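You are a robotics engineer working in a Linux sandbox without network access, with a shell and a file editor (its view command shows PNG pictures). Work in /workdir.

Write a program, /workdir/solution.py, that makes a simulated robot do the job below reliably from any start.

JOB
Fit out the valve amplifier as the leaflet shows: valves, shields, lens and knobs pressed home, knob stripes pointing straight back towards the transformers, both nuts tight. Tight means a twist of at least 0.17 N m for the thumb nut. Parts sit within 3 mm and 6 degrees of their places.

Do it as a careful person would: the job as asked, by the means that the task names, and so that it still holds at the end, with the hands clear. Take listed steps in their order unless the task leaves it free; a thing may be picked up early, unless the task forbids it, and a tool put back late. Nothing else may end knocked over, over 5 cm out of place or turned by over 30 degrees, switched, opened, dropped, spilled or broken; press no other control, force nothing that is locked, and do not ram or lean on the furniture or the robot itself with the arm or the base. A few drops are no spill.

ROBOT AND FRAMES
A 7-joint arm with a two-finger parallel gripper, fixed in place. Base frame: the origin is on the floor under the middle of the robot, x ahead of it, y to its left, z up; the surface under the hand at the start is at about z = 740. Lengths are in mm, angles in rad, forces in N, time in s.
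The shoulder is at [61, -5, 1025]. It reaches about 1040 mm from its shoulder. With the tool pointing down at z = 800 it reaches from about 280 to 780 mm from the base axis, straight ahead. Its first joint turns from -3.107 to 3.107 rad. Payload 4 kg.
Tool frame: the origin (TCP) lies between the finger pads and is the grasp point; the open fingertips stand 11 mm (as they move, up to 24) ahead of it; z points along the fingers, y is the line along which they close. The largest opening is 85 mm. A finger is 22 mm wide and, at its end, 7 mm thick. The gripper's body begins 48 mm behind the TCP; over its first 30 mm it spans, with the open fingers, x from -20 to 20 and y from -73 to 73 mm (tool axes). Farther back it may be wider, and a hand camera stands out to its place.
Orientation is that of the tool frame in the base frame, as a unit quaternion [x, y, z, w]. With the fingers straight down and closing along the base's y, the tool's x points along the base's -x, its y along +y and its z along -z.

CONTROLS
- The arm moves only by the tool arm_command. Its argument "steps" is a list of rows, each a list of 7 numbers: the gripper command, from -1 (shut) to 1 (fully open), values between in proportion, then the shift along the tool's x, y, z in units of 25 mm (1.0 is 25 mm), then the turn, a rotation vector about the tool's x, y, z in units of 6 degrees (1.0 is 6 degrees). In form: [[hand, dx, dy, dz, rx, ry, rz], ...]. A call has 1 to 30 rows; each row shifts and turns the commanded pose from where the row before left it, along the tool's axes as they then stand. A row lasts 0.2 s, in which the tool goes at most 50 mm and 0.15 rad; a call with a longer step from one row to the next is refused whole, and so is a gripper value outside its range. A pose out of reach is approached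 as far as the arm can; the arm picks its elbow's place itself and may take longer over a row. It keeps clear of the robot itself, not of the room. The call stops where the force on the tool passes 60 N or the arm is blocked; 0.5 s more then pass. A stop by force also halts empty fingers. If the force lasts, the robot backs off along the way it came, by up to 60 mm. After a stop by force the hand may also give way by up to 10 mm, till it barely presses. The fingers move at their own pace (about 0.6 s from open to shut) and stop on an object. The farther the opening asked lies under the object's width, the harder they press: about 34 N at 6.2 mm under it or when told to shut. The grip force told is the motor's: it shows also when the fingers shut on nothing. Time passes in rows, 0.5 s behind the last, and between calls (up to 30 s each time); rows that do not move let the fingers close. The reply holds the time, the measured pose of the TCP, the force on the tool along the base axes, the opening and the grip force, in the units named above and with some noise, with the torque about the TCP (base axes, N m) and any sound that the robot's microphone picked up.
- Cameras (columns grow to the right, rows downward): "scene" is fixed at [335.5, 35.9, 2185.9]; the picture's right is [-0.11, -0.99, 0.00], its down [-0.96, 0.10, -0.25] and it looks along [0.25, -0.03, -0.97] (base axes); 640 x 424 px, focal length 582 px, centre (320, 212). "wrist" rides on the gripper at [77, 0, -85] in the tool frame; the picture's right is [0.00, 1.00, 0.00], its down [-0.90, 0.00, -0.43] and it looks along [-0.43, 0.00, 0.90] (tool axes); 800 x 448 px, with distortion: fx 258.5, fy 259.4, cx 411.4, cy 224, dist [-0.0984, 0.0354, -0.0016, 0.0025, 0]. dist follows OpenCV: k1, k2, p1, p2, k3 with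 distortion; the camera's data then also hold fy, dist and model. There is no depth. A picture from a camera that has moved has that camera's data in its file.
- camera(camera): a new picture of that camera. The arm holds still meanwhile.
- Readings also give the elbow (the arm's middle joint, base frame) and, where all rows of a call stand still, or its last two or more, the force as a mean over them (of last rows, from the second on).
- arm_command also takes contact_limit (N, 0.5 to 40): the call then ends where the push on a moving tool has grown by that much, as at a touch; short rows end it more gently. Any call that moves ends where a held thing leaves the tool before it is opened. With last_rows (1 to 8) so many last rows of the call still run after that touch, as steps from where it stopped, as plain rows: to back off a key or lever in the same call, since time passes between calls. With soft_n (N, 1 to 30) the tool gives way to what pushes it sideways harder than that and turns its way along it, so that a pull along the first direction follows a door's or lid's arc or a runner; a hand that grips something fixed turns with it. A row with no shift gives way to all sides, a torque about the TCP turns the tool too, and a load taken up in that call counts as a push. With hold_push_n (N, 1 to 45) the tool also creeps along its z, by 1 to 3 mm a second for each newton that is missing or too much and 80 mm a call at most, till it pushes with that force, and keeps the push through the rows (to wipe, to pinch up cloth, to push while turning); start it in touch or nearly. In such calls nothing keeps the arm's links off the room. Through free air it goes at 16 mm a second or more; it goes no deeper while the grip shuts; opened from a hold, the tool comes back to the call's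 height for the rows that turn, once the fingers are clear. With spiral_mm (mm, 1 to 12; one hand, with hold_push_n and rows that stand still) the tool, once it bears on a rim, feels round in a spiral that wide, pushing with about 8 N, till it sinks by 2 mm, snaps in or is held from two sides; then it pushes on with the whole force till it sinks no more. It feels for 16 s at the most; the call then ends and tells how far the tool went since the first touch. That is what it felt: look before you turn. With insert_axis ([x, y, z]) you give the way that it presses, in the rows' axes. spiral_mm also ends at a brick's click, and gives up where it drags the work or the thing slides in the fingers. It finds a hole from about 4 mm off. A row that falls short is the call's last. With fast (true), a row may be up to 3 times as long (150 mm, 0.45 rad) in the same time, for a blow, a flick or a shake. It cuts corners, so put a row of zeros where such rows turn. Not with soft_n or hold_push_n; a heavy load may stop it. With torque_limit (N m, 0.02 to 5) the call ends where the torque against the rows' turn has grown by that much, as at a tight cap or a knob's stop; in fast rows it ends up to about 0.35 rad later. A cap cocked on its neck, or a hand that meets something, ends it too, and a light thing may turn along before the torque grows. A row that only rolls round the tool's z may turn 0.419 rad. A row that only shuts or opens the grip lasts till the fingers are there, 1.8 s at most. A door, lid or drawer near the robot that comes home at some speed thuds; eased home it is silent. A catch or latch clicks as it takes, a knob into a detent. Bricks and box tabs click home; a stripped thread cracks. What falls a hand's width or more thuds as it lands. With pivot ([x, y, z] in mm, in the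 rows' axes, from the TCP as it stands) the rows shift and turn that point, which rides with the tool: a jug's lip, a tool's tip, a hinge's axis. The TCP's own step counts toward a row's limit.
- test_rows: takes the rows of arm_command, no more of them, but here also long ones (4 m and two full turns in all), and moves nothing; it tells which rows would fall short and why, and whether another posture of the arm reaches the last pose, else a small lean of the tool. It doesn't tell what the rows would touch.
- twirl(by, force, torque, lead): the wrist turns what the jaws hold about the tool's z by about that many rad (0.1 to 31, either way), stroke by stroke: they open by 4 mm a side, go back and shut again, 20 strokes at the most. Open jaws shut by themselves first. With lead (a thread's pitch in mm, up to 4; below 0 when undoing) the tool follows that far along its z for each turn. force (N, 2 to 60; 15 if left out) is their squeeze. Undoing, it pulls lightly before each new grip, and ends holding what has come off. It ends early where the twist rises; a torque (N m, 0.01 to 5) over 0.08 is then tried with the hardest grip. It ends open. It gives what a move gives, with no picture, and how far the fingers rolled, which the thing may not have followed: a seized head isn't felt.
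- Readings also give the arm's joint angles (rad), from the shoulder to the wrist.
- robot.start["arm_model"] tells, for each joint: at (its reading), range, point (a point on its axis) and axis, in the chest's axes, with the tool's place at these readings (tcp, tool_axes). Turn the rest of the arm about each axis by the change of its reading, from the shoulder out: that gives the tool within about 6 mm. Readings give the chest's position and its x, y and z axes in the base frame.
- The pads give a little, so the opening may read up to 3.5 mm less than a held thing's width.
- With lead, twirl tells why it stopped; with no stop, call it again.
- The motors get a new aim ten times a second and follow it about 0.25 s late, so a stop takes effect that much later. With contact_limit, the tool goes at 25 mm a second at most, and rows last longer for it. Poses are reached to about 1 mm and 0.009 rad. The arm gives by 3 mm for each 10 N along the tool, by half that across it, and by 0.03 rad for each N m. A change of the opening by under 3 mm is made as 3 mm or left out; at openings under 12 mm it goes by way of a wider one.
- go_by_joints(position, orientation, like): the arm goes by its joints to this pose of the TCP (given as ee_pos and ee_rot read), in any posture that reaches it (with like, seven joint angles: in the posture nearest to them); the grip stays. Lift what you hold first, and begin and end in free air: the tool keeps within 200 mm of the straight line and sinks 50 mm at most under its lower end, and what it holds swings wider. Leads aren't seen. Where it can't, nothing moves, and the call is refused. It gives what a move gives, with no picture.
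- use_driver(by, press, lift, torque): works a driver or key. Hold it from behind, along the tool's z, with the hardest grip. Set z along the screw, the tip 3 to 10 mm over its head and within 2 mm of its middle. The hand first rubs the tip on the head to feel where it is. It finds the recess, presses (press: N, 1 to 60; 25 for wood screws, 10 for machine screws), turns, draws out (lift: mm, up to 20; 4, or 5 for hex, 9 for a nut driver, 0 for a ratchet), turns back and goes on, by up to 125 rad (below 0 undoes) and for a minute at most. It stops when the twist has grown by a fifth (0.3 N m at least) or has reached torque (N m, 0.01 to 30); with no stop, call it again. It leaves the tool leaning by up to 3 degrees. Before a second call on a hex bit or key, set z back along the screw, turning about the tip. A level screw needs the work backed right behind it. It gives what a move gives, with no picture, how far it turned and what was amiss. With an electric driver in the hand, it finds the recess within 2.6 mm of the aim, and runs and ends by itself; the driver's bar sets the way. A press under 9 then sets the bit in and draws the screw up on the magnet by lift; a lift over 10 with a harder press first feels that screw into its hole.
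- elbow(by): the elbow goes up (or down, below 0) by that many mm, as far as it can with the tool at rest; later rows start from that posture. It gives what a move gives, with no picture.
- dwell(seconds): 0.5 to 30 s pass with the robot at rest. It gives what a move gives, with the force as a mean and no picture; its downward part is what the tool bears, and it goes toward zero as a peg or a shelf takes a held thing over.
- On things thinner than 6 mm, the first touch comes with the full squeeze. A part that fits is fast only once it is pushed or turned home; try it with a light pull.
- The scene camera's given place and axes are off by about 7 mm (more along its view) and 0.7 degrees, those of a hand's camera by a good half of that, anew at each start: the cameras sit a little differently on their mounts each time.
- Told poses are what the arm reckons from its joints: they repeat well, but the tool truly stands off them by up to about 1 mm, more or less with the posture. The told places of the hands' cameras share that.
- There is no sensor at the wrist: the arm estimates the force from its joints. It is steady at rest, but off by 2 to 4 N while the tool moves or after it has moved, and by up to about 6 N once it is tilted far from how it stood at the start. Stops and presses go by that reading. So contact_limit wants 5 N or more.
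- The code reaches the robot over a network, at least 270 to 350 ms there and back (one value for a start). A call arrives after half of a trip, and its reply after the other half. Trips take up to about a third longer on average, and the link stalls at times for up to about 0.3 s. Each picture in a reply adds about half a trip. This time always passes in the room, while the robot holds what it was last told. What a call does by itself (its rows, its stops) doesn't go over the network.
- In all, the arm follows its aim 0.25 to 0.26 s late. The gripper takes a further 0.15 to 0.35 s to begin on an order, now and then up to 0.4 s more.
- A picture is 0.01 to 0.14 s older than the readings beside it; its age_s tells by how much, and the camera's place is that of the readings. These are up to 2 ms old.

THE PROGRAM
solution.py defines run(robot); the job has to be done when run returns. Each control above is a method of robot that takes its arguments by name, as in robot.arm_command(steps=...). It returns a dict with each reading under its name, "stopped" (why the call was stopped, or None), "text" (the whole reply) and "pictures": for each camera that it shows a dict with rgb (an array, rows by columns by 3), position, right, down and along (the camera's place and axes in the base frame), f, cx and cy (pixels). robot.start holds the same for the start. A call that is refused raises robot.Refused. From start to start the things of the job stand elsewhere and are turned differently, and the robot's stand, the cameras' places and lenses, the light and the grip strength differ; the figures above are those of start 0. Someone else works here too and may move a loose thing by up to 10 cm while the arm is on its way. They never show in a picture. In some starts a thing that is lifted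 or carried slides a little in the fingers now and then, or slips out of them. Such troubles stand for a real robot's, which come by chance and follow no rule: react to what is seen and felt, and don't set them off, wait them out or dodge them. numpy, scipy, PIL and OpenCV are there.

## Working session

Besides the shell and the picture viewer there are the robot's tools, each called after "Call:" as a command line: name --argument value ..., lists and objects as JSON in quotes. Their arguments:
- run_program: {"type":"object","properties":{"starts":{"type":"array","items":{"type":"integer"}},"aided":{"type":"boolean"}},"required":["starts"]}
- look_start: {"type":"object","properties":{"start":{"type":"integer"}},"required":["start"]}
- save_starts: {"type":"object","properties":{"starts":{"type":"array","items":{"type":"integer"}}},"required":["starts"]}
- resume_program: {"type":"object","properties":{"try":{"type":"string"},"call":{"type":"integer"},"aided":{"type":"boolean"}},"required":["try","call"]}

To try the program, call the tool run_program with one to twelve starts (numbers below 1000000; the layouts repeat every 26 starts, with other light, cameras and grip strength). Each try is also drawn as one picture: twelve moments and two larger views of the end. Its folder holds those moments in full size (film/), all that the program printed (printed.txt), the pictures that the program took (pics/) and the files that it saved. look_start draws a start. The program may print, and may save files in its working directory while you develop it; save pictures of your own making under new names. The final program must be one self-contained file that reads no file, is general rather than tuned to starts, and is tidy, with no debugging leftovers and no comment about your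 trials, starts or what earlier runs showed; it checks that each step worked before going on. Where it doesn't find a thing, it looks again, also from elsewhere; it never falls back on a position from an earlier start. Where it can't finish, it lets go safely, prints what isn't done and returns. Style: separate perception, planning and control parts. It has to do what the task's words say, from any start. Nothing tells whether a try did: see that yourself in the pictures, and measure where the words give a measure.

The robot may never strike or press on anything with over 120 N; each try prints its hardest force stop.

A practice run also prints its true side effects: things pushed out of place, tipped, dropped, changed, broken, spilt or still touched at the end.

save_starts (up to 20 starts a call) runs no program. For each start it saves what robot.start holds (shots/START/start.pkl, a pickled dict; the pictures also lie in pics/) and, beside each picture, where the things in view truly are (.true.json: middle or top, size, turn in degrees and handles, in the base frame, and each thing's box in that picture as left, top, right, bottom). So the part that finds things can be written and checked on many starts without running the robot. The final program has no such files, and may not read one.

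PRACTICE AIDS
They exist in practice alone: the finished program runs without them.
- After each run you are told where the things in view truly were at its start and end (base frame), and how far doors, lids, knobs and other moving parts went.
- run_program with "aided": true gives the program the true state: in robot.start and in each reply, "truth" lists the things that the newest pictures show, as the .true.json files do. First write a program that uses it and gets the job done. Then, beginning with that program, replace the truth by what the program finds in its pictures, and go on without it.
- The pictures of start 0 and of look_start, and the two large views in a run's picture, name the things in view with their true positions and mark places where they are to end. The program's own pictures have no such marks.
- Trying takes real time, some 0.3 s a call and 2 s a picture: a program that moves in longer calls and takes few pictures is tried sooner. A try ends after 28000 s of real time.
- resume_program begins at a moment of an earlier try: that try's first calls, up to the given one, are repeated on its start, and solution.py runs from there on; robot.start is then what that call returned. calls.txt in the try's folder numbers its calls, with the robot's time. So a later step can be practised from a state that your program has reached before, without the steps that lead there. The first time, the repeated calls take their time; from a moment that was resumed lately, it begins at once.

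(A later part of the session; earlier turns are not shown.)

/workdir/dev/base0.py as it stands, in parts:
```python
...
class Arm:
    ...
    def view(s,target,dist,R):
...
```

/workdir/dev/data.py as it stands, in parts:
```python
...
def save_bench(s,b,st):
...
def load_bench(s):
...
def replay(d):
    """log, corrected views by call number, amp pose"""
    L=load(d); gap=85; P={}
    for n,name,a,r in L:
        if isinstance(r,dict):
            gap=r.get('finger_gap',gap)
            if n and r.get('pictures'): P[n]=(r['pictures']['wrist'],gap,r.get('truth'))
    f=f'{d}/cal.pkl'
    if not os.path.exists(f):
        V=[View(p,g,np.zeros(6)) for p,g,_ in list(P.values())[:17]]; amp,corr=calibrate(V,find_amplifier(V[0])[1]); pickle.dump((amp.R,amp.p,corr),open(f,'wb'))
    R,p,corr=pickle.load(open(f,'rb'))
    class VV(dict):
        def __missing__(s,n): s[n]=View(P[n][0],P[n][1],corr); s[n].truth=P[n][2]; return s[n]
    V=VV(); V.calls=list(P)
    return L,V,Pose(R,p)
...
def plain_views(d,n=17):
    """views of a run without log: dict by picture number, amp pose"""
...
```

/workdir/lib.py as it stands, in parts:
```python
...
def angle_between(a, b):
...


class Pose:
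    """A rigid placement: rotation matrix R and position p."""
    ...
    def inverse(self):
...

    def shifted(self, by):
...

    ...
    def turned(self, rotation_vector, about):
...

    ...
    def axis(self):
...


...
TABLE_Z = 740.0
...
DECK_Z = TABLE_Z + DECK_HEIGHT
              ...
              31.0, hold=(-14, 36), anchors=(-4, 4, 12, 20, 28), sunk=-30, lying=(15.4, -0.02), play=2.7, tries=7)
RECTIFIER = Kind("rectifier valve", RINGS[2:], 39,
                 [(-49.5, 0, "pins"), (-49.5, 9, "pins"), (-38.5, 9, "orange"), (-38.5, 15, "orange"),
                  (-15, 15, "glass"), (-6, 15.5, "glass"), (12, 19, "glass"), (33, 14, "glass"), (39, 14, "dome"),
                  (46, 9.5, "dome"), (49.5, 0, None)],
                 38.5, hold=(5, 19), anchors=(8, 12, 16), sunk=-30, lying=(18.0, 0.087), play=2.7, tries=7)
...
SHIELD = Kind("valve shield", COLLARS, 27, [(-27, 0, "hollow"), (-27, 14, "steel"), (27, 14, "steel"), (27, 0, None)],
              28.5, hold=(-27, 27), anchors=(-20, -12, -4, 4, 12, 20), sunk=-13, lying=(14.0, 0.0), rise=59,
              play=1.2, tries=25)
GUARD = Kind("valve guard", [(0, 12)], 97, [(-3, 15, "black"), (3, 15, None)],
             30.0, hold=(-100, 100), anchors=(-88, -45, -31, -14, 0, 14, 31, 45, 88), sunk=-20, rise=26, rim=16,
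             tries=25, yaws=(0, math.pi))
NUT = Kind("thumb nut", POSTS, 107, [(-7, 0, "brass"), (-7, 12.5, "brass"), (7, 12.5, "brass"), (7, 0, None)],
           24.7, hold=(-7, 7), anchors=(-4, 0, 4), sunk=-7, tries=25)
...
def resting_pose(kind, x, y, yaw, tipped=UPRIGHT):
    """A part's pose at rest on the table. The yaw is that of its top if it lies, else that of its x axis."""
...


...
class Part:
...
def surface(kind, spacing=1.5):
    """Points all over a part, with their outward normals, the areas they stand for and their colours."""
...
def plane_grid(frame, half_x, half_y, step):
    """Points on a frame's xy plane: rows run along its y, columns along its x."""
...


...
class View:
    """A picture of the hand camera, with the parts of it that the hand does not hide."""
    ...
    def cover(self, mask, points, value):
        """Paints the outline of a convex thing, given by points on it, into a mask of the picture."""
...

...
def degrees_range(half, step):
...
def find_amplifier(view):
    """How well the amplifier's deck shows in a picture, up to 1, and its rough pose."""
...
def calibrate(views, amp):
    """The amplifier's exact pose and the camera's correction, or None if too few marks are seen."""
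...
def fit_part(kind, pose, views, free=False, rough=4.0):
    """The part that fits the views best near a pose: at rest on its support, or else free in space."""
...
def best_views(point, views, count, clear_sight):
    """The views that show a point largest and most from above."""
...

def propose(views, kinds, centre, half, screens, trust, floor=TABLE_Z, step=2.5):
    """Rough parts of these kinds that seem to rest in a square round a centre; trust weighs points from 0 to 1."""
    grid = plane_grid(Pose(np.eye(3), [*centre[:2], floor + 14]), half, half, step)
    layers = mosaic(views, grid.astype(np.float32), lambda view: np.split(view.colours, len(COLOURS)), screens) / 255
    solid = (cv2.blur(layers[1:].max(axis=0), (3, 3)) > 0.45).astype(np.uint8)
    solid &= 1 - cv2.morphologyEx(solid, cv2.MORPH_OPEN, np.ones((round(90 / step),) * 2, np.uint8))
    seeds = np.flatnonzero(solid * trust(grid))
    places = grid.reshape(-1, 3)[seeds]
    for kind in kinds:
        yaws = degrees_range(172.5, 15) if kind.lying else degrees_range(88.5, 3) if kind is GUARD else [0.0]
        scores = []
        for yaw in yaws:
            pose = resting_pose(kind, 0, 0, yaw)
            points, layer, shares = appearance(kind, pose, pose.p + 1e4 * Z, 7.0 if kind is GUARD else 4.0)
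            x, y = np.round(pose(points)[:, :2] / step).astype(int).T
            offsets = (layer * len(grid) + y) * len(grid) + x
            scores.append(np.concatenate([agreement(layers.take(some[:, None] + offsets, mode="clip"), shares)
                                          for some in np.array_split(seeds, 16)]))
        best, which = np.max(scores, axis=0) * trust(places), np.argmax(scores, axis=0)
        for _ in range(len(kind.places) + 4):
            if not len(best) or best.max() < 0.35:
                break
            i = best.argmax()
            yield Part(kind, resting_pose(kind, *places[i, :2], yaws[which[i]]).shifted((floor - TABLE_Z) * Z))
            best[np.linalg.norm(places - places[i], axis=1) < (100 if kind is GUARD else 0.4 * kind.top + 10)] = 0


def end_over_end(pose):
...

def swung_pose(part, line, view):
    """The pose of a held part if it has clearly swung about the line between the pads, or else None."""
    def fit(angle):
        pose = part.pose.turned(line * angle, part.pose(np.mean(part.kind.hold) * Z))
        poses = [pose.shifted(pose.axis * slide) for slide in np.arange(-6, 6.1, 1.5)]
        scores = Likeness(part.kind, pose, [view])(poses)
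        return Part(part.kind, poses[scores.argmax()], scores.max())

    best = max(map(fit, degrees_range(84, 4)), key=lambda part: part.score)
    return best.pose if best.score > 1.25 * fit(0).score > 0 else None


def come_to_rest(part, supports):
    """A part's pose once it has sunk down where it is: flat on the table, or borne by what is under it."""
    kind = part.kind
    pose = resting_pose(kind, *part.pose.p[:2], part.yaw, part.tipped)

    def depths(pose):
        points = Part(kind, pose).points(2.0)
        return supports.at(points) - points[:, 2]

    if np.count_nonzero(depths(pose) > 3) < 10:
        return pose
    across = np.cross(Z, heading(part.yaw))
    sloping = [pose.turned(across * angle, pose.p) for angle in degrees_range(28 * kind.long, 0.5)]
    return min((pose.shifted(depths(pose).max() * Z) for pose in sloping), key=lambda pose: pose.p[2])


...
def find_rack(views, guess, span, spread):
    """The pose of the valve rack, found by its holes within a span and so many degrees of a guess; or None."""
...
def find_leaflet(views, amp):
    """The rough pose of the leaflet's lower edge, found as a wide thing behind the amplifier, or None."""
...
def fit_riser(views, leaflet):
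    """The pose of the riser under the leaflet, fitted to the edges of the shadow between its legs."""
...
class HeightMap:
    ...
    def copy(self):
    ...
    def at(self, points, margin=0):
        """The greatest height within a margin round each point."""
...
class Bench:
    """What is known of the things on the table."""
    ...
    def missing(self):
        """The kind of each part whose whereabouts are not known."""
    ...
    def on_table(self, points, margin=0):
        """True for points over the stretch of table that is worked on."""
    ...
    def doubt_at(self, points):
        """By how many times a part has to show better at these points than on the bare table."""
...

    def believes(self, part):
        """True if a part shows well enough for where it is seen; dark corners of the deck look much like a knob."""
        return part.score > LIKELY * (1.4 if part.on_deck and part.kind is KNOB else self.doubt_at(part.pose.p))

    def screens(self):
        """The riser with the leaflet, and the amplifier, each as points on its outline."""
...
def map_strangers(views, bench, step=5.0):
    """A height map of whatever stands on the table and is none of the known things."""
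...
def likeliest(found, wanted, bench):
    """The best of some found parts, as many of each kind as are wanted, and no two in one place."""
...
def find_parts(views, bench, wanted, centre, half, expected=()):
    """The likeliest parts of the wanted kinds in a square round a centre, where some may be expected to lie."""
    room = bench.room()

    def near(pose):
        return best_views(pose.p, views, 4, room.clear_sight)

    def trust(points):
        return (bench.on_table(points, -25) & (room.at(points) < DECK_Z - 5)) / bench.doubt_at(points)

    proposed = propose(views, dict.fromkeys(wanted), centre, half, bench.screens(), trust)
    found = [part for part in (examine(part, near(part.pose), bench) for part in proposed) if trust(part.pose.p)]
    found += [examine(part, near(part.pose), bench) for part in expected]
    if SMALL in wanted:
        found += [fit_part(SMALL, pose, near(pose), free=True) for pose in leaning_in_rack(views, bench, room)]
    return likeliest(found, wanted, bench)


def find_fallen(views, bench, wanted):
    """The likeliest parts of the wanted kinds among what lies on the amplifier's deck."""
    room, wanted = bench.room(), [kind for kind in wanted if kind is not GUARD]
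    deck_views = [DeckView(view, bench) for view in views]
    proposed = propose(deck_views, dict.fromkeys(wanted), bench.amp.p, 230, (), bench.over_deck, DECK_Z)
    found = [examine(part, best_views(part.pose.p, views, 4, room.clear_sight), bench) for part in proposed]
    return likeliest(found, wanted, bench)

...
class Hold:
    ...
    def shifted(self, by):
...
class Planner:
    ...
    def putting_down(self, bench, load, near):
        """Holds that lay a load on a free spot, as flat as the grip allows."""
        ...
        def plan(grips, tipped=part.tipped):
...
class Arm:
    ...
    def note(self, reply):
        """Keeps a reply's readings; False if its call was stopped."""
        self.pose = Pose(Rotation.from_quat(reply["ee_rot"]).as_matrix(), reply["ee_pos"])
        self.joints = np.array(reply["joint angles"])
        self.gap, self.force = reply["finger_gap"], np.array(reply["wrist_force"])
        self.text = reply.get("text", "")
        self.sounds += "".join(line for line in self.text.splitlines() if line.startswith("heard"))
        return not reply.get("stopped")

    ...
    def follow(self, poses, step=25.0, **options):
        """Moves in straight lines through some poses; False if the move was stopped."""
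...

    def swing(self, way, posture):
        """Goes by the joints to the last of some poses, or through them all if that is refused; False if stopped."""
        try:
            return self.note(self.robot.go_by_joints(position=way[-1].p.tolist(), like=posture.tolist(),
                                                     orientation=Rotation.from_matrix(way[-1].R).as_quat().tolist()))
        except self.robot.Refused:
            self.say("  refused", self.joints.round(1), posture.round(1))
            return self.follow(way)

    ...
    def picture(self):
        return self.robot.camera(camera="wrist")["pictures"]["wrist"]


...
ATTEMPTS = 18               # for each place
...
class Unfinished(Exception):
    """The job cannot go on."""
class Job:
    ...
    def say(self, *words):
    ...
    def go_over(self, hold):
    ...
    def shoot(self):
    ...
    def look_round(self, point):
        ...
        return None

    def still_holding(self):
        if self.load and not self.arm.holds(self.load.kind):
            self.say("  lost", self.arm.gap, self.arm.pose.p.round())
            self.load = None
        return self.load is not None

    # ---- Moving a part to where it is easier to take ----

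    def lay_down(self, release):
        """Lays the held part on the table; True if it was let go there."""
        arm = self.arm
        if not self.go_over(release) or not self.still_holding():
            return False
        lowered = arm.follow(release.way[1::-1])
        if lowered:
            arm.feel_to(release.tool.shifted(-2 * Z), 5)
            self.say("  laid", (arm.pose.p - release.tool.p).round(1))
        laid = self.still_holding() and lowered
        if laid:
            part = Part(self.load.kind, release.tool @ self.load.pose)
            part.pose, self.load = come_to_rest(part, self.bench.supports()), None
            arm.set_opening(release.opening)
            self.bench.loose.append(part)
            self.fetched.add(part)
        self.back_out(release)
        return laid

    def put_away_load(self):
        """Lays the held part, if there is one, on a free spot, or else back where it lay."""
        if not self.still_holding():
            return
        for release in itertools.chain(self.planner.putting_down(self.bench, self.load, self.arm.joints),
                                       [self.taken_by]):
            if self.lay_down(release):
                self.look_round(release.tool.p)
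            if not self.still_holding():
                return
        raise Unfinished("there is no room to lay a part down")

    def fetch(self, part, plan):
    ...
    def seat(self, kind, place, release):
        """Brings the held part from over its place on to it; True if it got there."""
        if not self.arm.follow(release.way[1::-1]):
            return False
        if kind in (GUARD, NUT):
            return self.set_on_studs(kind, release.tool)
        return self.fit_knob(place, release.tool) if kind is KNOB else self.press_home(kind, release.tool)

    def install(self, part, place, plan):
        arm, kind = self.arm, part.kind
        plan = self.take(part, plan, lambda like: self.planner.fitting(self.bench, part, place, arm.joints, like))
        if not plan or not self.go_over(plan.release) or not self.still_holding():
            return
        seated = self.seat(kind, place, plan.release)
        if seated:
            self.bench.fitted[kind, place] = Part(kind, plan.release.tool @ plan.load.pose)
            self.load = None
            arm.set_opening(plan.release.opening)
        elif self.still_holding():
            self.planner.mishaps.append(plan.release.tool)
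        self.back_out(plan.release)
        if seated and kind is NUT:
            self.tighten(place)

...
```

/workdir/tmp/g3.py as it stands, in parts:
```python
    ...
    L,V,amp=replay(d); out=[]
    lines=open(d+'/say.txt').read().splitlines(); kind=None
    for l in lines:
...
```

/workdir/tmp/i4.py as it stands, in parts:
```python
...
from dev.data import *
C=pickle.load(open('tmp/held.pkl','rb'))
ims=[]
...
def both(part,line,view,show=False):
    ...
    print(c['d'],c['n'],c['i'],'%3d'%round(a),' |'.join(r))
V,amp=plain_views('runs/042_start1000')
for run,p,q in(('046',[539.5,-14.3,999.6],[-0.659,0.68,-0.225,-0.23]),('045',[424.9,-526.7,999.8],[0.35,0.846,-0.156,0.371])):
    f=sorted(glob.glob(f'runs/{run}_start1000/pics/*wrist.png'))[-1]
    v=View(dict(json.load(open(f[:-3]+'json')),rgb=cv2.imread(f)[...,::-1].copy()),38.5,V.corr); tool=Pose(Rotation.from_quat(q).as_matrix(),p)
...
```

View /workdir/tmp/a.png

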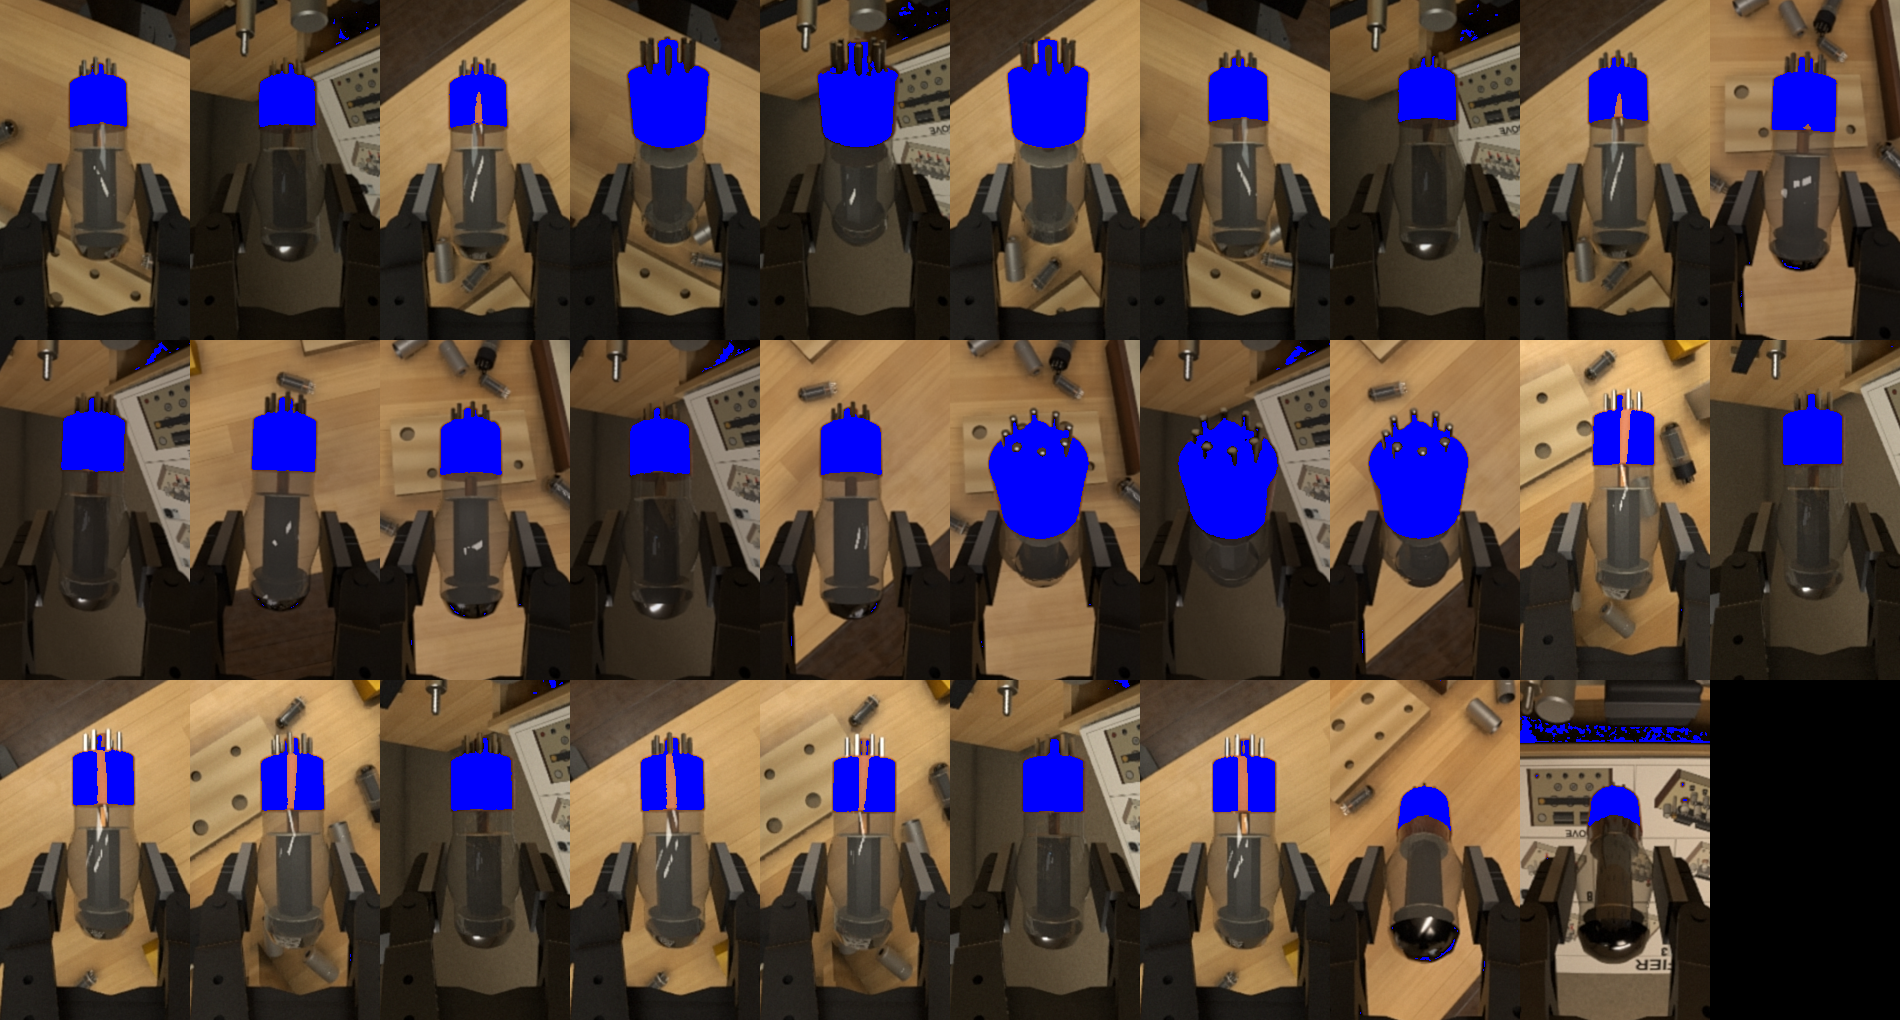

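```bash
cd /workdir && export OMP_NUM_THREADS=1 && python - <<'E'
import re
p='src/b2_parts.py'; s=open(p).read()
a=s.index('def swung_pose'); b=s.index('def come_to_rest')
s=s[:a]+'''def swung_pose(rectifier, line, view):
    """The held rectifier's pose if its orange base shows that it has swung about the line between the pads; or None."""
    red, green, blue = cv2.split(cv2.blur(view.rgb.astype(np.float32), (3, 3)) + 4)
    orange = cv2.morphologyEx(np.uint8((red > 1.75 * green) & (green > 1.2 * blue)), cv2.MORPH_CLOSE, np.ones((1, 15)))
    points, _, _, colours = surface(RECTIFIER, 3.0)
    base, bulb = points[colours == "orange"], points[colours == "glass"]

    def fit(angle, slide):
        pose = rectifier.turned(line * angle, rectifier(np.mean(RECTIFIER.hold) * Z)) @ Pose(np.eye(3), slide * Z)
        drawn = np.zeros_like(orange)
        view.cover(drawn, pose(base), 1)
        near = cv2.dilate(drawn, np.ones((41, 41)))
        if pose.inverse()(view.lens.pose.p)[2] > base[:, 2].max():
            view.cover(drawn, pose(bulb), 0)
        return Part(RECTIFIER, pose, np.sum(orange & drawn) / (np.sum(orange & near | drawn) + 1))

    fits = [max((fit(angle, slide) for slide in (-3, 0, 3)), key=lambda part: part.score)
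            for angle in (0, *degrees_range(84, 4))]
    best = max(fits, key=lambda part: part.score)
    return best.pose if best.score > max(fits[0].score + 0.1, 0.5) else None


'''+s[b:]
open(p,'w').write(s)
E
dev/build.sh lib.py; cat > tmp/i5.py <<'E'
import sys,glob,time,json; sys.path.insert(0,'/workdir')
from dev.data import *
import inspect
src=inspect.getsource(swung_pose).replace("return best.pose if","return '%4.0f %.2f %.2f'%(math.degrees(math.asin(np.cross(rectifier.axis,best.pose.axis)@line)),best.score,fits[0].score) if 1 or")
exec(src,lib.__dict__); both=lib.swung_pose
C=pickle.load(open('tmp/held.pkl','rb'))
for c in C:
    if c['kind']!='rectifier valve': continue
    v=View(c['pic'],c['gap'],c['corr']); k=KINDS[c['kind']]; tool=Pose(*c['tool'])
    a=math.degrees(math.asin(np.cross(c['bel'][0][:,2],c['true'][0][:,2])[1]))
    true=Part(k,tool@Pose(*c['true']))
    r=[both(true.pose.turned(-tool.R[:,1]*math.radians(d),true.pose(12*Z)),tool.R[:,1],v) for d in (0,-30,-15,15,30)]
    print(c['d'],c['n'],c['i'],'%3d'%round(a),' |'.join(r))
V,amp=plain_views('runs/042_start1000')
for run,p,q in(('046',[539.5,-14.3,999.6],[-0.659,0.68,-0.225,-0.23]),('045',[424.9,-526.7,999.8],[0.35,0.846,-0.156,0.371]),('044',[422.8, -528.4, 879.8],[0.35, 0.845, -0.155, 0.373])):
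    f=sorted(glob.glob(f'runs/{run}_start1000/pics/*wrist.png'))[-1]
    v=View(dict(json.load(open(f[:-3]+'json')),rgb=cv2.imread(f)[...,::-1].copy()),38.5,V.corr); tool=Pose(Rotation.from_quat(q).as_matrix(),p)
    t0=Pose(Rotation.from_quat([-0.659,0.68,-0.225,-0.23]).as_matrix(),[538.6,-14.1,773.6])
    load=t0.inverse()@resting_pose(RECTIFIER,538,-33,math.radians(88))
    t=time.time(); print(both(tool@load,tool.R[:,1],v),time.time()-t)
E
python tmp/i5.py
```

```text
start1002 216 0   0   -4 0.86 0.85 | -36 0.86 0.62 | -20 0.86 0.77 |  12 0.86 0.76 |  24 0.86 0.52
start1002 219 1   0   -4 0.86 0.85 | -32 0.85 0.62 | -16 0.86 0.76 |  12 0.86 0.74 |  28 0.85 0.51
start1002 222 2   0   -4 0.85 0.84 | -36 0.86 0.62 | -20 0.86 0.76 |   8 0.85 0.75 |  24 0.86 0.51
start1002 242 0  38    0 0.88 0.88 | -28 0.88 0.44 | -16 0.87 0.71 |  16 0.88 0.71 |  32 0.88 0.61
start1002 245 1  38    0 0.86 0.86 | -28 0.85 0.43 | -16 0.85 0.69 |  16 0.87 0.73 |  32 0.85 0.62
start1002 248 2  38    0 0.88 0.88 | -28 0.88 0.44 | -16 0.87 0.72 |  16 0.89 0.70 |  32 0.88 0.60
start1002 268 0   0    0 0.87 0.87 | -28 0.86 0.63 | -20 0.87 0.78 |  16 0.87 0.73 |  32 0.86 0.50
start1002 271 1   0   -4 0.85 0.83 | -36 0.85 0.61 | -20 0.85 0.75 |  12 0.84 0.73 |  24 0.85 0.51
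start1002 274 2   0   -4 0.85 0.85 | -32 0.86 0.63 | -16 0.85 0.77 |  16 0.85 0.73 |  28 0.86 0.50
start1005 108 0   0    0 0.87 0.87 | -28 0.86 0.61 | -16 0.86 0.75 |  16 0.86 0.73 |  32 0.86 0.54
start1005 110 1   0    0 0.91 0.91 | -32 0.91 0.60 | -16 0.92 0.76 |  12 0.90 0.77 |  28 0.91 0.55
start1005 112 2   0    0 0.86 0.86 | -32 0.86 0.60 | -12 0.86 0.79 |  16 0.86 0.74 |  28 0.86 0.54
start1005 132 0  -9    0 0.89 0.89 | -28 0.88 0.65 | -16 0.88 0.81 |  16 0.89 0.70 |  32 0.88 0.48
start1005 134 1  -9    0 0.92 0.92 | -28 0.92 0.65 | -12 0.92 0.83 |  16 0.92 0.72 |  32 0.92 0.49
start1005 136 2  -9    0 0.89 0.89 | -28 0.89 0.65 | -12 0.89 0.81 |  16 0.89 0.71 |  32 0.89 0.49
start1005 156 0  51    4 0.88 0.88 | -28 0.88 0.25 | -12 0.88 0.58 |  16 0.87 0.74 |  32 0.88 0.62
start1005 158 1  51    0 0.88 0.88 | -28 0.87 0.25 | -16 0.88 0.57 |  16 0.87 0.74 |  32 0.87 0.62
start1005 160 2  51    0 0.88 0.88 | -28 0.89 0.24 | -12 0.89 0.56 |  16 0.89 0.75 |  32 0.89 0.62
start1006 163 0   0    0 0.93 0.93 | -32 0.93 0.61 | -16 0.94 0.78 |  16 0.93 0.77 |  28 0.93 0.56
start1006 167 1   0   -4 0.89 0.88 | -32 0.89 0.59 | -16 0.89 0.78 |  12 0.90 0.78 |  28 0.89 0.56
start1006 170 2   0   -4 0.93 0.92 | -32 0.93 0.60 | -16 0.94 0.78 |  12 0.94 0.79 |  28 0.93 0.56
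start1006 189 0   0   -4 0.88 0.88 | -32 0.89 0.60 | -20 0.88 0.80 |  16 0.89 0.75 |  28 0.89 0.55
start1006 193 1   0    0 0.88 0.88 | -28 0.88 0.59 | -16 0.88 0.81 |  16 0.88 0.76 |  32 0.88 0.56
start1006 196 2   0    4 0.87 0.85 | -28 0.86 0.60 | -12 0.87 0.81 |  16 0.85 0.75 |  32 0.86 0.54
start1006 216 0   0    0 0.94 0.94 | -36 0.93 0.57 | -16 0.94 0.79 |  12 0.93 0.82 |  24 0.93 0.58
start1006 220 1   0    0 0.86 0.86 | -36 0.87 0.57 | -12 0.86 0.77 |   8 0.86 0.79 |  24 0.87 0.58
start1006 223 2   0    0 0.92 0.92 | -36 0.91 0.58 | -16 0.92 0.79 |  16 0.91 0.79 |  24 0.91 0.57
 -28 0.83 0.43 0.10105776786804199
 -28 0.83 0.44 0.09763264656066895
 -60 0.46 0.01 0.10045766830444336
```

```bash
cd /workdir && export OMP_NUM_THREADS=1 && python - <<'E'
from dev.ed import sub
sub('b2_parts.py','best.score > max(fits[0].score + 0.1, 0.5)','best.score > max(fits[0].score + 0.07, 0.3)')
sub('d_control.py','''    def swing(self, way, posture):''','''    def lower(self, hold):
        """Comes down a hold's way with a part in the fingers; False if something was touched."""
        return self.follow(hold.way[1::-1], 10.0, contact_limit=10.0)

    def swing(self, way, posture):''')
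sub('e_job.py','''    # ---- Moving a part to where it is easier to take ----
''','''    def carry(self, release):
        """Takes the held part over a release; False if it was lost on the way or has swung in the fingers.

        The pads touch the rectifier's bulge in two points only, so that is the one part that can swing far.
        """
        if not self.go_over(release) or not self.still_holding():
            return False
        tool = self.arm.pose
        swung = self.load.kind is RECTIFIER and swung_pose(tool @ self.load.pose, tool.R[:, 1], self.shoot())
        if swung:
            self.say("  swung", round(math.degrees(angle_between(swung.axis, (tool @ self.load.pose).axis))))
            self.load = Part(RECTIFIER, tool.inverse() @ swung)
        return not swung

    # ---- Moving a part to where it is easier to take ----
''')
sub('e_job.py','''        if not self.go_over(release) or not self.still_holding():
            return False
        lowered = arm.follow(release.way[1::-1])
''','''        if not self.carry(release):
            return False
        lowered = arm.lower(release)
''')
sub('e_job.py','''        if not self.still_holding():
            return
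        for release in itertools.chain(self.planner.putting_down(self.bench, self.load, self.arm.joints),
                                       [self.taken_by]):
            if self.lay_down(release):
                self.look_round(release.tool.p)
            if not self.still_holding():
                return
        raise Unfinished("there is no room to lay a part down")
''','''        attempt = 0
        while self.still_holding():
            if attempt == ATTEMPTS:
                raise Unfinished("there is no room to lay a part down")
            releases = self.planner.putting_down(self.bench, self.load, self.arm.joints)
            release = next(itertools.islice(releases, attempt, None), self.taken_by)
            if self.lay_down(release):
                self.look_round(release.tool.p)
            attempt += 1
''')
sub('e_job.py','''        if not self.arm.follow(release.way[1::-1]):
            return False
        if kind in (GUARD, NUT):''','''        if not self.arm.lower(release):
            self.say("  touched on the way down", (self.arm.pose.p - release.tool.p).round(1))
            return False
        if kind in (GUARD, NUT):''')
sub('e_job.py','''        if not plan or not self.go_over(plan.release) or not self.still_holding():
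            return
''','''        if not plan or not self.carry(plan.release):
            return
''')
E
cat > tmp/u3.py <<'E'
# standing valves and shields
import sys,glob,time,json; sys.path.insert(0,'/workdir')
from dev.data import *
def case(d):
    b,V0,st=rebuild_(d); L,V,amp=replay(d)
    n0=int([l for l in open(d+'/say.txt') if 'survey' in l][0].split()[0])
    T=[]
    for n in V.calls:
        if n>n0:
            for t in V[n].truth:
                if t['name'] in NAMES and not any(np.abs(np.subtract(u['centre'],t['centre'])).max()<3 for u in T): T.append(t)
    stood=[l.split(' ',2)[2] for l in open(d+'/say.txt') if 'stood' in l]
    return b,[V[n] for n in V.calls if n>n0],T,stood
def rebuild_(d):
    L=load(d); gap=85; P=[]
    for n,name,a,r in L:
        if isinstance(r,dict):
            gap=r.get('finger_gap',gap)
            if 0<n and r.get('pictures') and len(P)<19: P.append((r['pictures']['wrist'],gap))
    V=[View(p,g,np.zeros(6)) for p,g in P]; amp,corr=calibrate(V,find_amplifier(V[0])[1]); pickle.dump((amp.R,amp.p,corr),open(d+'/cal.pkl','wb'))
    lf=find_leaflet(V,amp); b=Bench(amp,lf,fit_riser(V,lf),find_rack(V,amp,560,178)); b.loose=find_parts(V,b,b.missing(),amp.p,640)
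    b.guard_rest=next(p.pose for p in b.loose if p.kind is GUARD); b.strangers=map_strangers(V,b)
    return b,V,L[0][3]
for d in sys.argv[1:]:
    b,V,T,stood=case(d); s=d.split('start')[1]
    save_bench('u'+s,b,{}); pickle.dump(([(v.picture,v.opening) for v in V],pickle.load(open(d+'/cal.pkl','rb'))[2],T,stood),open(f'tmp/up_{s}.pkl','wb'))
    print(s,len(V),stood)
E
dev/build.sh lib.py; (python tmp/u3.py runs/048_start100[0-3] & python tmp/u3.py runs/048_start100[56] runs/048_start10[68]; wait)
```

```text
1005 14 ['output valve 0 [ 395. -419.  788.]\n', 'small valve 0 [405. 331. 768.]\n', 'valve shield 0 [445.  81. 768.]\n', 'valve shield 1 [ 445. -159.  768.]\n', 'rectifier valve 0 [445. 211. 790.]\n']
1006 14 ['output valve 0 [395. 339. 788.]\n', 'small valve 0 [325. 429. 768.]\n', 'valve shield 1 [395. -71. 768.]\n', 'rectifier valve 0 [ 345. -451.  790.]\n']
106 14 ['output valve 0 [455. 270. 788.]\n', 'small valve 0 [395. 390. 768.]\n', 'valve shield 0 [475. -80. 768.]\n', 'valve shield 1 [ 465. -250.  768.]\n', 'rectifier valve 0 [ 395. -450.  790.]\n']
108 14 ['output valve 0 [ 385. -350.  788.]\n', 'small valve 0 [395. 360. 768.]\n', 'valve shield 0 [395. 480. 768.]\n', 'valve shield 1 [445. -10. 768.]\n']
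1000 14 ['output valve 0 [620.  56. 788.]\n', 'small valve 0 [ 500. -164.  768.]\n', 'valve shield 0 [  20. -544.  768.]\n', 'valve shield 1 [ 160. -374.  768.]\n', 'rectifier valve 0 [  50. -464.  790.]\n']
1001 14 ['output valve 0 [330. 395. 788.]\n', 'small valve 0 [ 370. -365.  768.]\n', 'valve shield 0 [ 350. -485.  768.]\n', 'valve shield 1 [360. 225. 768.]\n', 'rectifier valve 0 [350. 545. 790.]\n']
1002 14 ['output valve 0 [ 405. -290.  788.]\n', 'small valve 0 [445.  90. 768.]\n', 'valve shield 0 [ 415. -170.  768.]\n', 'valve shield 1 [395. 360. 768.]\n', 'rectifier valve 0 [395. 490. 790.]\n']
1003 14 ['output valve 0 [425. 310. 788.]\n', 'small valve 0 [445.  50. 768.]\n', 'valve shield 0 [ 395. -340.  768.]\n', 'valve shield 1 [445. 180. 768.]\n']
```

```bash
cd /workdir && export OMP_NUM_THREADS=1 && python - <<'E'
from dev.ed import sub
sub('b2_parts.py','''def propose(views, kinds, centre, half, screens, trust, floor=TABLE_Z, step=2.5):
    """Rough parts of these kinds that seem to rest in a square round a centre; trust weighs points from 0 to 1."""
    grid = plane_grid(Pose(np.eye(3), [*centre[:2], floor + 14]), half, half, step)
''','''def resting_models(kinds, floor):
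    """For each kind, the poses in which a part may rest on a floor, over the origin."""
    def yaws(kind):
        return degrees_range(172.5, 15) if kind.lying else degrees_range(88.5, 3) if kind is GUARD else [0.0]

    return {kind: [resting_pose(kind, 0, 0, yaw).shifted((floor - TABLE_Z) * Z) for yaw in yaws(kind)] for kind in kinds}


def propose(views, models, centre, half, screens, trust, step=2.5):
    """Rough parts, posed like the models of their kinds, that show in a level square round a centre.

    Trust weighs points from 0 to 1.
    """
    grid = plane_grid(Pose(np.eye(3), centre), half, half, step)
''')
sub('b2_parts.py','''    for kind in kinds:
        yaws = degrees_range(172.5, 15) if kind.lying else degrees_range(88.5, 3) if kind is GUARD else [0.0]
        scores = []
        for yaw in yaws:
            pose = resting_pose(kind, 0, 0, yaw)
''','''    for kind, poses in models.items():
        scores = []
        for pose in poses:
''')
sub('b2_parts.py','''            yield Part(kind, resting_pose(kind, *places[i, :2], yaws[which[i]]).shifted((floor - TABLE_Z) * Z))
''','''            yield Part(kind, poses[which[i]].shifted(places[i] * [1, 1, 0]))
''')
sub('b3_room.py','''    room = bench.room()

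    def near(pose):
        return best_views(pose.p, views, 4, room.clear_sight)

    def trust(points):
        return (bench.on_table(points, -25) & (room.at(points) < DECK_Z - 5)) / bench.doubt_at(points)

    proposed = propose(views, dict.fromkeys(wanted), centre, half, bench.screens(), trust)
''','''    room = bench.room()
    trust = functools.partial(bench.trust_at, room)

    def near(pose):
        return best_views(pose.p, views, 4, room.clear_sight)

    proposed = propose(views, resting_models(wanted, TABLE_Z), [*centre[:2], TABLE_Z + 14], half, bench.screens(), trust)
''')
sub('b3_room.py','''    def believes(self, part):''','''    def trust_at(self, room, points):
        """From 0 to 1, how well a part that seems to be at these points may be on the table there."""
        return (self.on_table(points, -25) & (room.at(points) < DECK_Z - 5)) / self.doubt_at(points)

    def believes(self, part):''')
sub('b3_room.py','''    proposed = propose(deck_views, dict.fromkeys(wanted), bench.amp.p, 230, (), bench.over_deck, DECK_Z)
''','''    proposed = propose(deck_views, resting_models(wanted, DECK_Z), bench.amp.p + 14 * Z, 230, (), bench.over_deck)
''')
open('src/b3_room.py','a').write('''

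def find_on_end(views, bench, wanted):
    """The likeliest valves and shields of the wanted kinds among what stands on its end on the table."""
    room, found = bench.room(), []
    for kind in {kind for kind in wanted if kind.lying}:
        upright = Pose(np.eye(3), (TABLE_Z + kind.top) * Z)
        poses = [upright, end_over_end(upright)] if kind is SHIELD else [upright]
        level = [*bench.amp.p[:2], TABLE_Z + 2 * kind.top - 5]
        for part in propose(views, {kind: poses}, level, 760, bench.screens(), functools.partial(bench.trust_at, room)):
            near = best_views(part.pose.p, views, 4, room.clear_sight)
            found += [fit_part(kind, pose.shifted(part.pose.p * [1, 1, 0]), near) for pose in poses]
    return likeliest(found, wanted, bench)
''')
E
dev/build.sh lib.py; cat > tmp/u4.py <<'E'
import sys,glob,time,json; sys.path.insert(0,'/workdir')
from dev.data import *
for s in sys.argv[1:]:
    b,_=load_bench('u'+s); P,corr,T,stood=pickle.load(open(f'tmp/up_{s}.pkl','rb'))
    V=[View(p,g,corr) for p,g in P]
    st=[(KINDS[l.split(' [')[0][:-2]],int(l.split(' [')[0][-1]),np.array(l.split('[')[1].split(']')[0].split(),float)) for l in stood]
    b.loose=[p for p in b.loose if any(NAMES[t['name']] is p.kind and np.linalg.norm(t['centre']-p.pose.p)<12 for t in T) or not p.kind.lying]
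    t=time.time(); ly=find_parts(V,b,b.missing(),b.amp.p,760); t1=time.time()
    print(s,'missing',[k.name for k in b.missing()]); print('  as lying:',[(p.kind.name,p.pose.p.round().tolist(),round(float(p.score),2)) for p in ly])
    f=find_on_end(V,b,b.missing()*2); print('  time',round(t1-t,1),round(time.time()-t1,1))
    for p in f:
        k,fl,c=min(st,key=lambda a:np.linalg.norm(a[2]-p.pose.p))
        print('   ',p.kind.name,p.pose.p.round(),round(p.score,2),'flip',int(p.pose.axis[2]<0),'| true',k.name,fl,round(np.linalg.norm(c-p.pose.p),1))
E
(python tmp/u4.py 1000 1001 1002 1003 > tmp/o1.txt & python tmp/u4.py 1005 1006 106 108 > tmp/o2.txt; wait); cat tmp/o1.txt tmp/o2.txt
```

```text
1000 missing ['output valve', 'rectifier valve', 'small valve', 'valve shield', 'valve shield']
  as lying: [('small valve', [1134.0, -277.0, 750.0], 0.55)]
  time 3.2 3.8
    rectifier valve [  49. -465.  790.] 0.62 flip 0 | true rectifier valve 0 1.7
    small valve [ 498. -165.  768.] 0.61 flip 0 | true small valve 0 1.7
    output valve [619.  55. 788.] 0.61 flip 0 | true output valve 0 1.9
    valve shield [  20. -543.  767.] 0.57 flip 0 | true valve shield 0 1.3
1001 missing ['output valve', 'output valve', 'rectifier valve', 'small valve', 'small valve', 'small valve', 'valve shield', 'valve shield', 'valve shield']
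  as lying: [('small valve', [507.0, 101.0, 750.0], 0.79), ('small valve', [565.0, 117.0, 750.0], 0.79), ('valve shield', [449.0, 355.0, 754.0], 0.73), ('output valve', [466.0, 437.0, 755.0], 0.72)]
  time 3.4 3.6
    small valve [ 371. -365.  768.] 0.64 flip 0 | true small valve 0 0.9
    valve shield [ 350. -486.  767.] 0.58 flip 0 | true valve shield 0 1.5
    valve shield [360. 225. 767.] 0.56 flip 1 | true valve shield 1 1.1
    output valve [330. 393. 788.] 0.56 flip 0 | true output valve 0 1.7
    rectifier valve [350. 542. 790.] 0.54 flip 0 | true rectifier valve 0 3.3
    valve shield [437. 352. 767.] 0.52 flip 0 | true output valve 0 117.5
    valve shield [460. 352. 767.] 0.52 flip 0 | true output valve 0 138.3
1002 missing ['output valve', 'rectifier valve', 'small valve', 'valve shield', 'valve shield']
  as lying: []
  time 2.6 3.8
    small valve [445.  90. 768.] 0.65 flip 0 | true small valve 0 0.6
    output valve [ 405. -291.  788.] 0.62 flip 0 | true output valve 0 0.9
    valve shield [ 416. -169.  767.] 0.57 flip 0 | true valve shield 0 1.5
    rectifier valve [395. 490. 790.] 0.57 flip 0 | true rectifier valve 0 0.7
1003 missing ['output valve', 'output valve', 'rectifier valve', 'small valve', 'small valve', 'small valve', 'valve shield', 'valve shield', 'valve shield']
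  as lying: [('small valve', [481.0, -205.0, 750.0], 0.81), ('rectifier valve', [789.0, 83.0, 758.0], 0.78), ('output valve', [459.0, -142.0, 755.0], 0.77), ('valve shield', [722.0, 124.0, 754.0], 0.77), ('small valve', [695.0, 268.0, 750.0], 0.75)]
  time 2.8 3.5
    output valve [424. 310. 788.] 0.64 flip 0 | true output valve 0 0.9
    small valve [446.  50. 768.] 0.62 flip 0 | true small valve 0 0.9
    valve shield [ 394. -340.  767.] 0.56 flip 0 | true valve shield 0 1.3
    valve shield [711. 128. 767.] 0.5 flip 0 | true valve shield 1 271.0
    valve shield [731. 118. 767.] 0.47 flip 0 | true valve shield 1 292.2
1005 missing ['output valve', 'output valve', 'rectifier valve', 'small valve', 'small valve', 'small valve', 'valve shield', 'valve shield', 'valve shield']
  as lying: [('small valve', [503.0, -46.0, 750.0], 0.78), ('small valve', [711.0, 127.0, 750.0], 0.75), ('output valve', [780.0, 124.0, 755.0], 0.73), ('valve shield', [761.0, 185.0, 754.0], 0.68)]
  time 3.1 3.8
    small valve [405. 330. 768.] 0.65 flip 0 | true small valve 0 0.9
    output valve [ 396. -419.  788.] 0.65 flip 0 | true output valve 0 1.5
    rectifier valve [444. 211. 790.] 0.64 flip 0 | true rectifier valve 0 1.1
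    valve shield [446.  78. 767.] 0.58 flip 0 | true valve shield 0 3.0
    valve shield [767. 187. 767.] 0.46 flip 0 | true rectifier valve 0 323.5
1006 missing ['output valve', 'rectifier valve', 'small valve', 'valve shield']
  as lying: [('small valve', [816.0, 458.0, 750.0], 0.48)]
  time 3.6 3.6
    rectifier valve [ 346. -452.  790.] 0.62 flip 0 | true rectifier valve 0 1.2
    output valve [396. 337. 788.] 0.58 flip 0 | true output valve 0 1.9
    small valve [325. 428. 768.] 0.57 flip 0 | true small valve 0 1.2
    valve shield [394. -72. 767.] 0.56 flip 1 | true valve shield 1 1.6
106 missing ['output valve', 'rectifier valve', 'small valve', 'valve shield', 'valve shield']
  as lying: []
  time 2.4 3.5
    output valve [455. 271. 788.] 0.66 flip 0 | true output valve 0 1.5
    rectifier valve [ 398. -453.  790.] 0.66 flip 0 | true rectifier valve 0 3.9
    small valve [395. 390. 768.] 0.62 flip 0 | true small valve 0 0.7
    valve shield [ 465. -251.  767.] 0.57 flip 1 | true valve shield 1 1.6
    valve shield [476. -77. 767.] 0.54 flip 0 | true valve shield 0 3.6
108 missing ['output valve', 'small valve', 'valve shield', 'valve shield']
  as lying: []
  time 2.6 2.7
    small valve [394. 359. 768.] 0.62 flip 0 | true small valve 0 1.5
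    output valve [ 387. -350.  788.] 0.61 flip 0 | true output valve 0 2.5
    valve shield [446.  -8. 767.] 0.57 flip 1 | true valve shield 1 2.9
    valve shield [396. 480. 767.] 0.47 flip 0 | true valve shield 0 1.3
```

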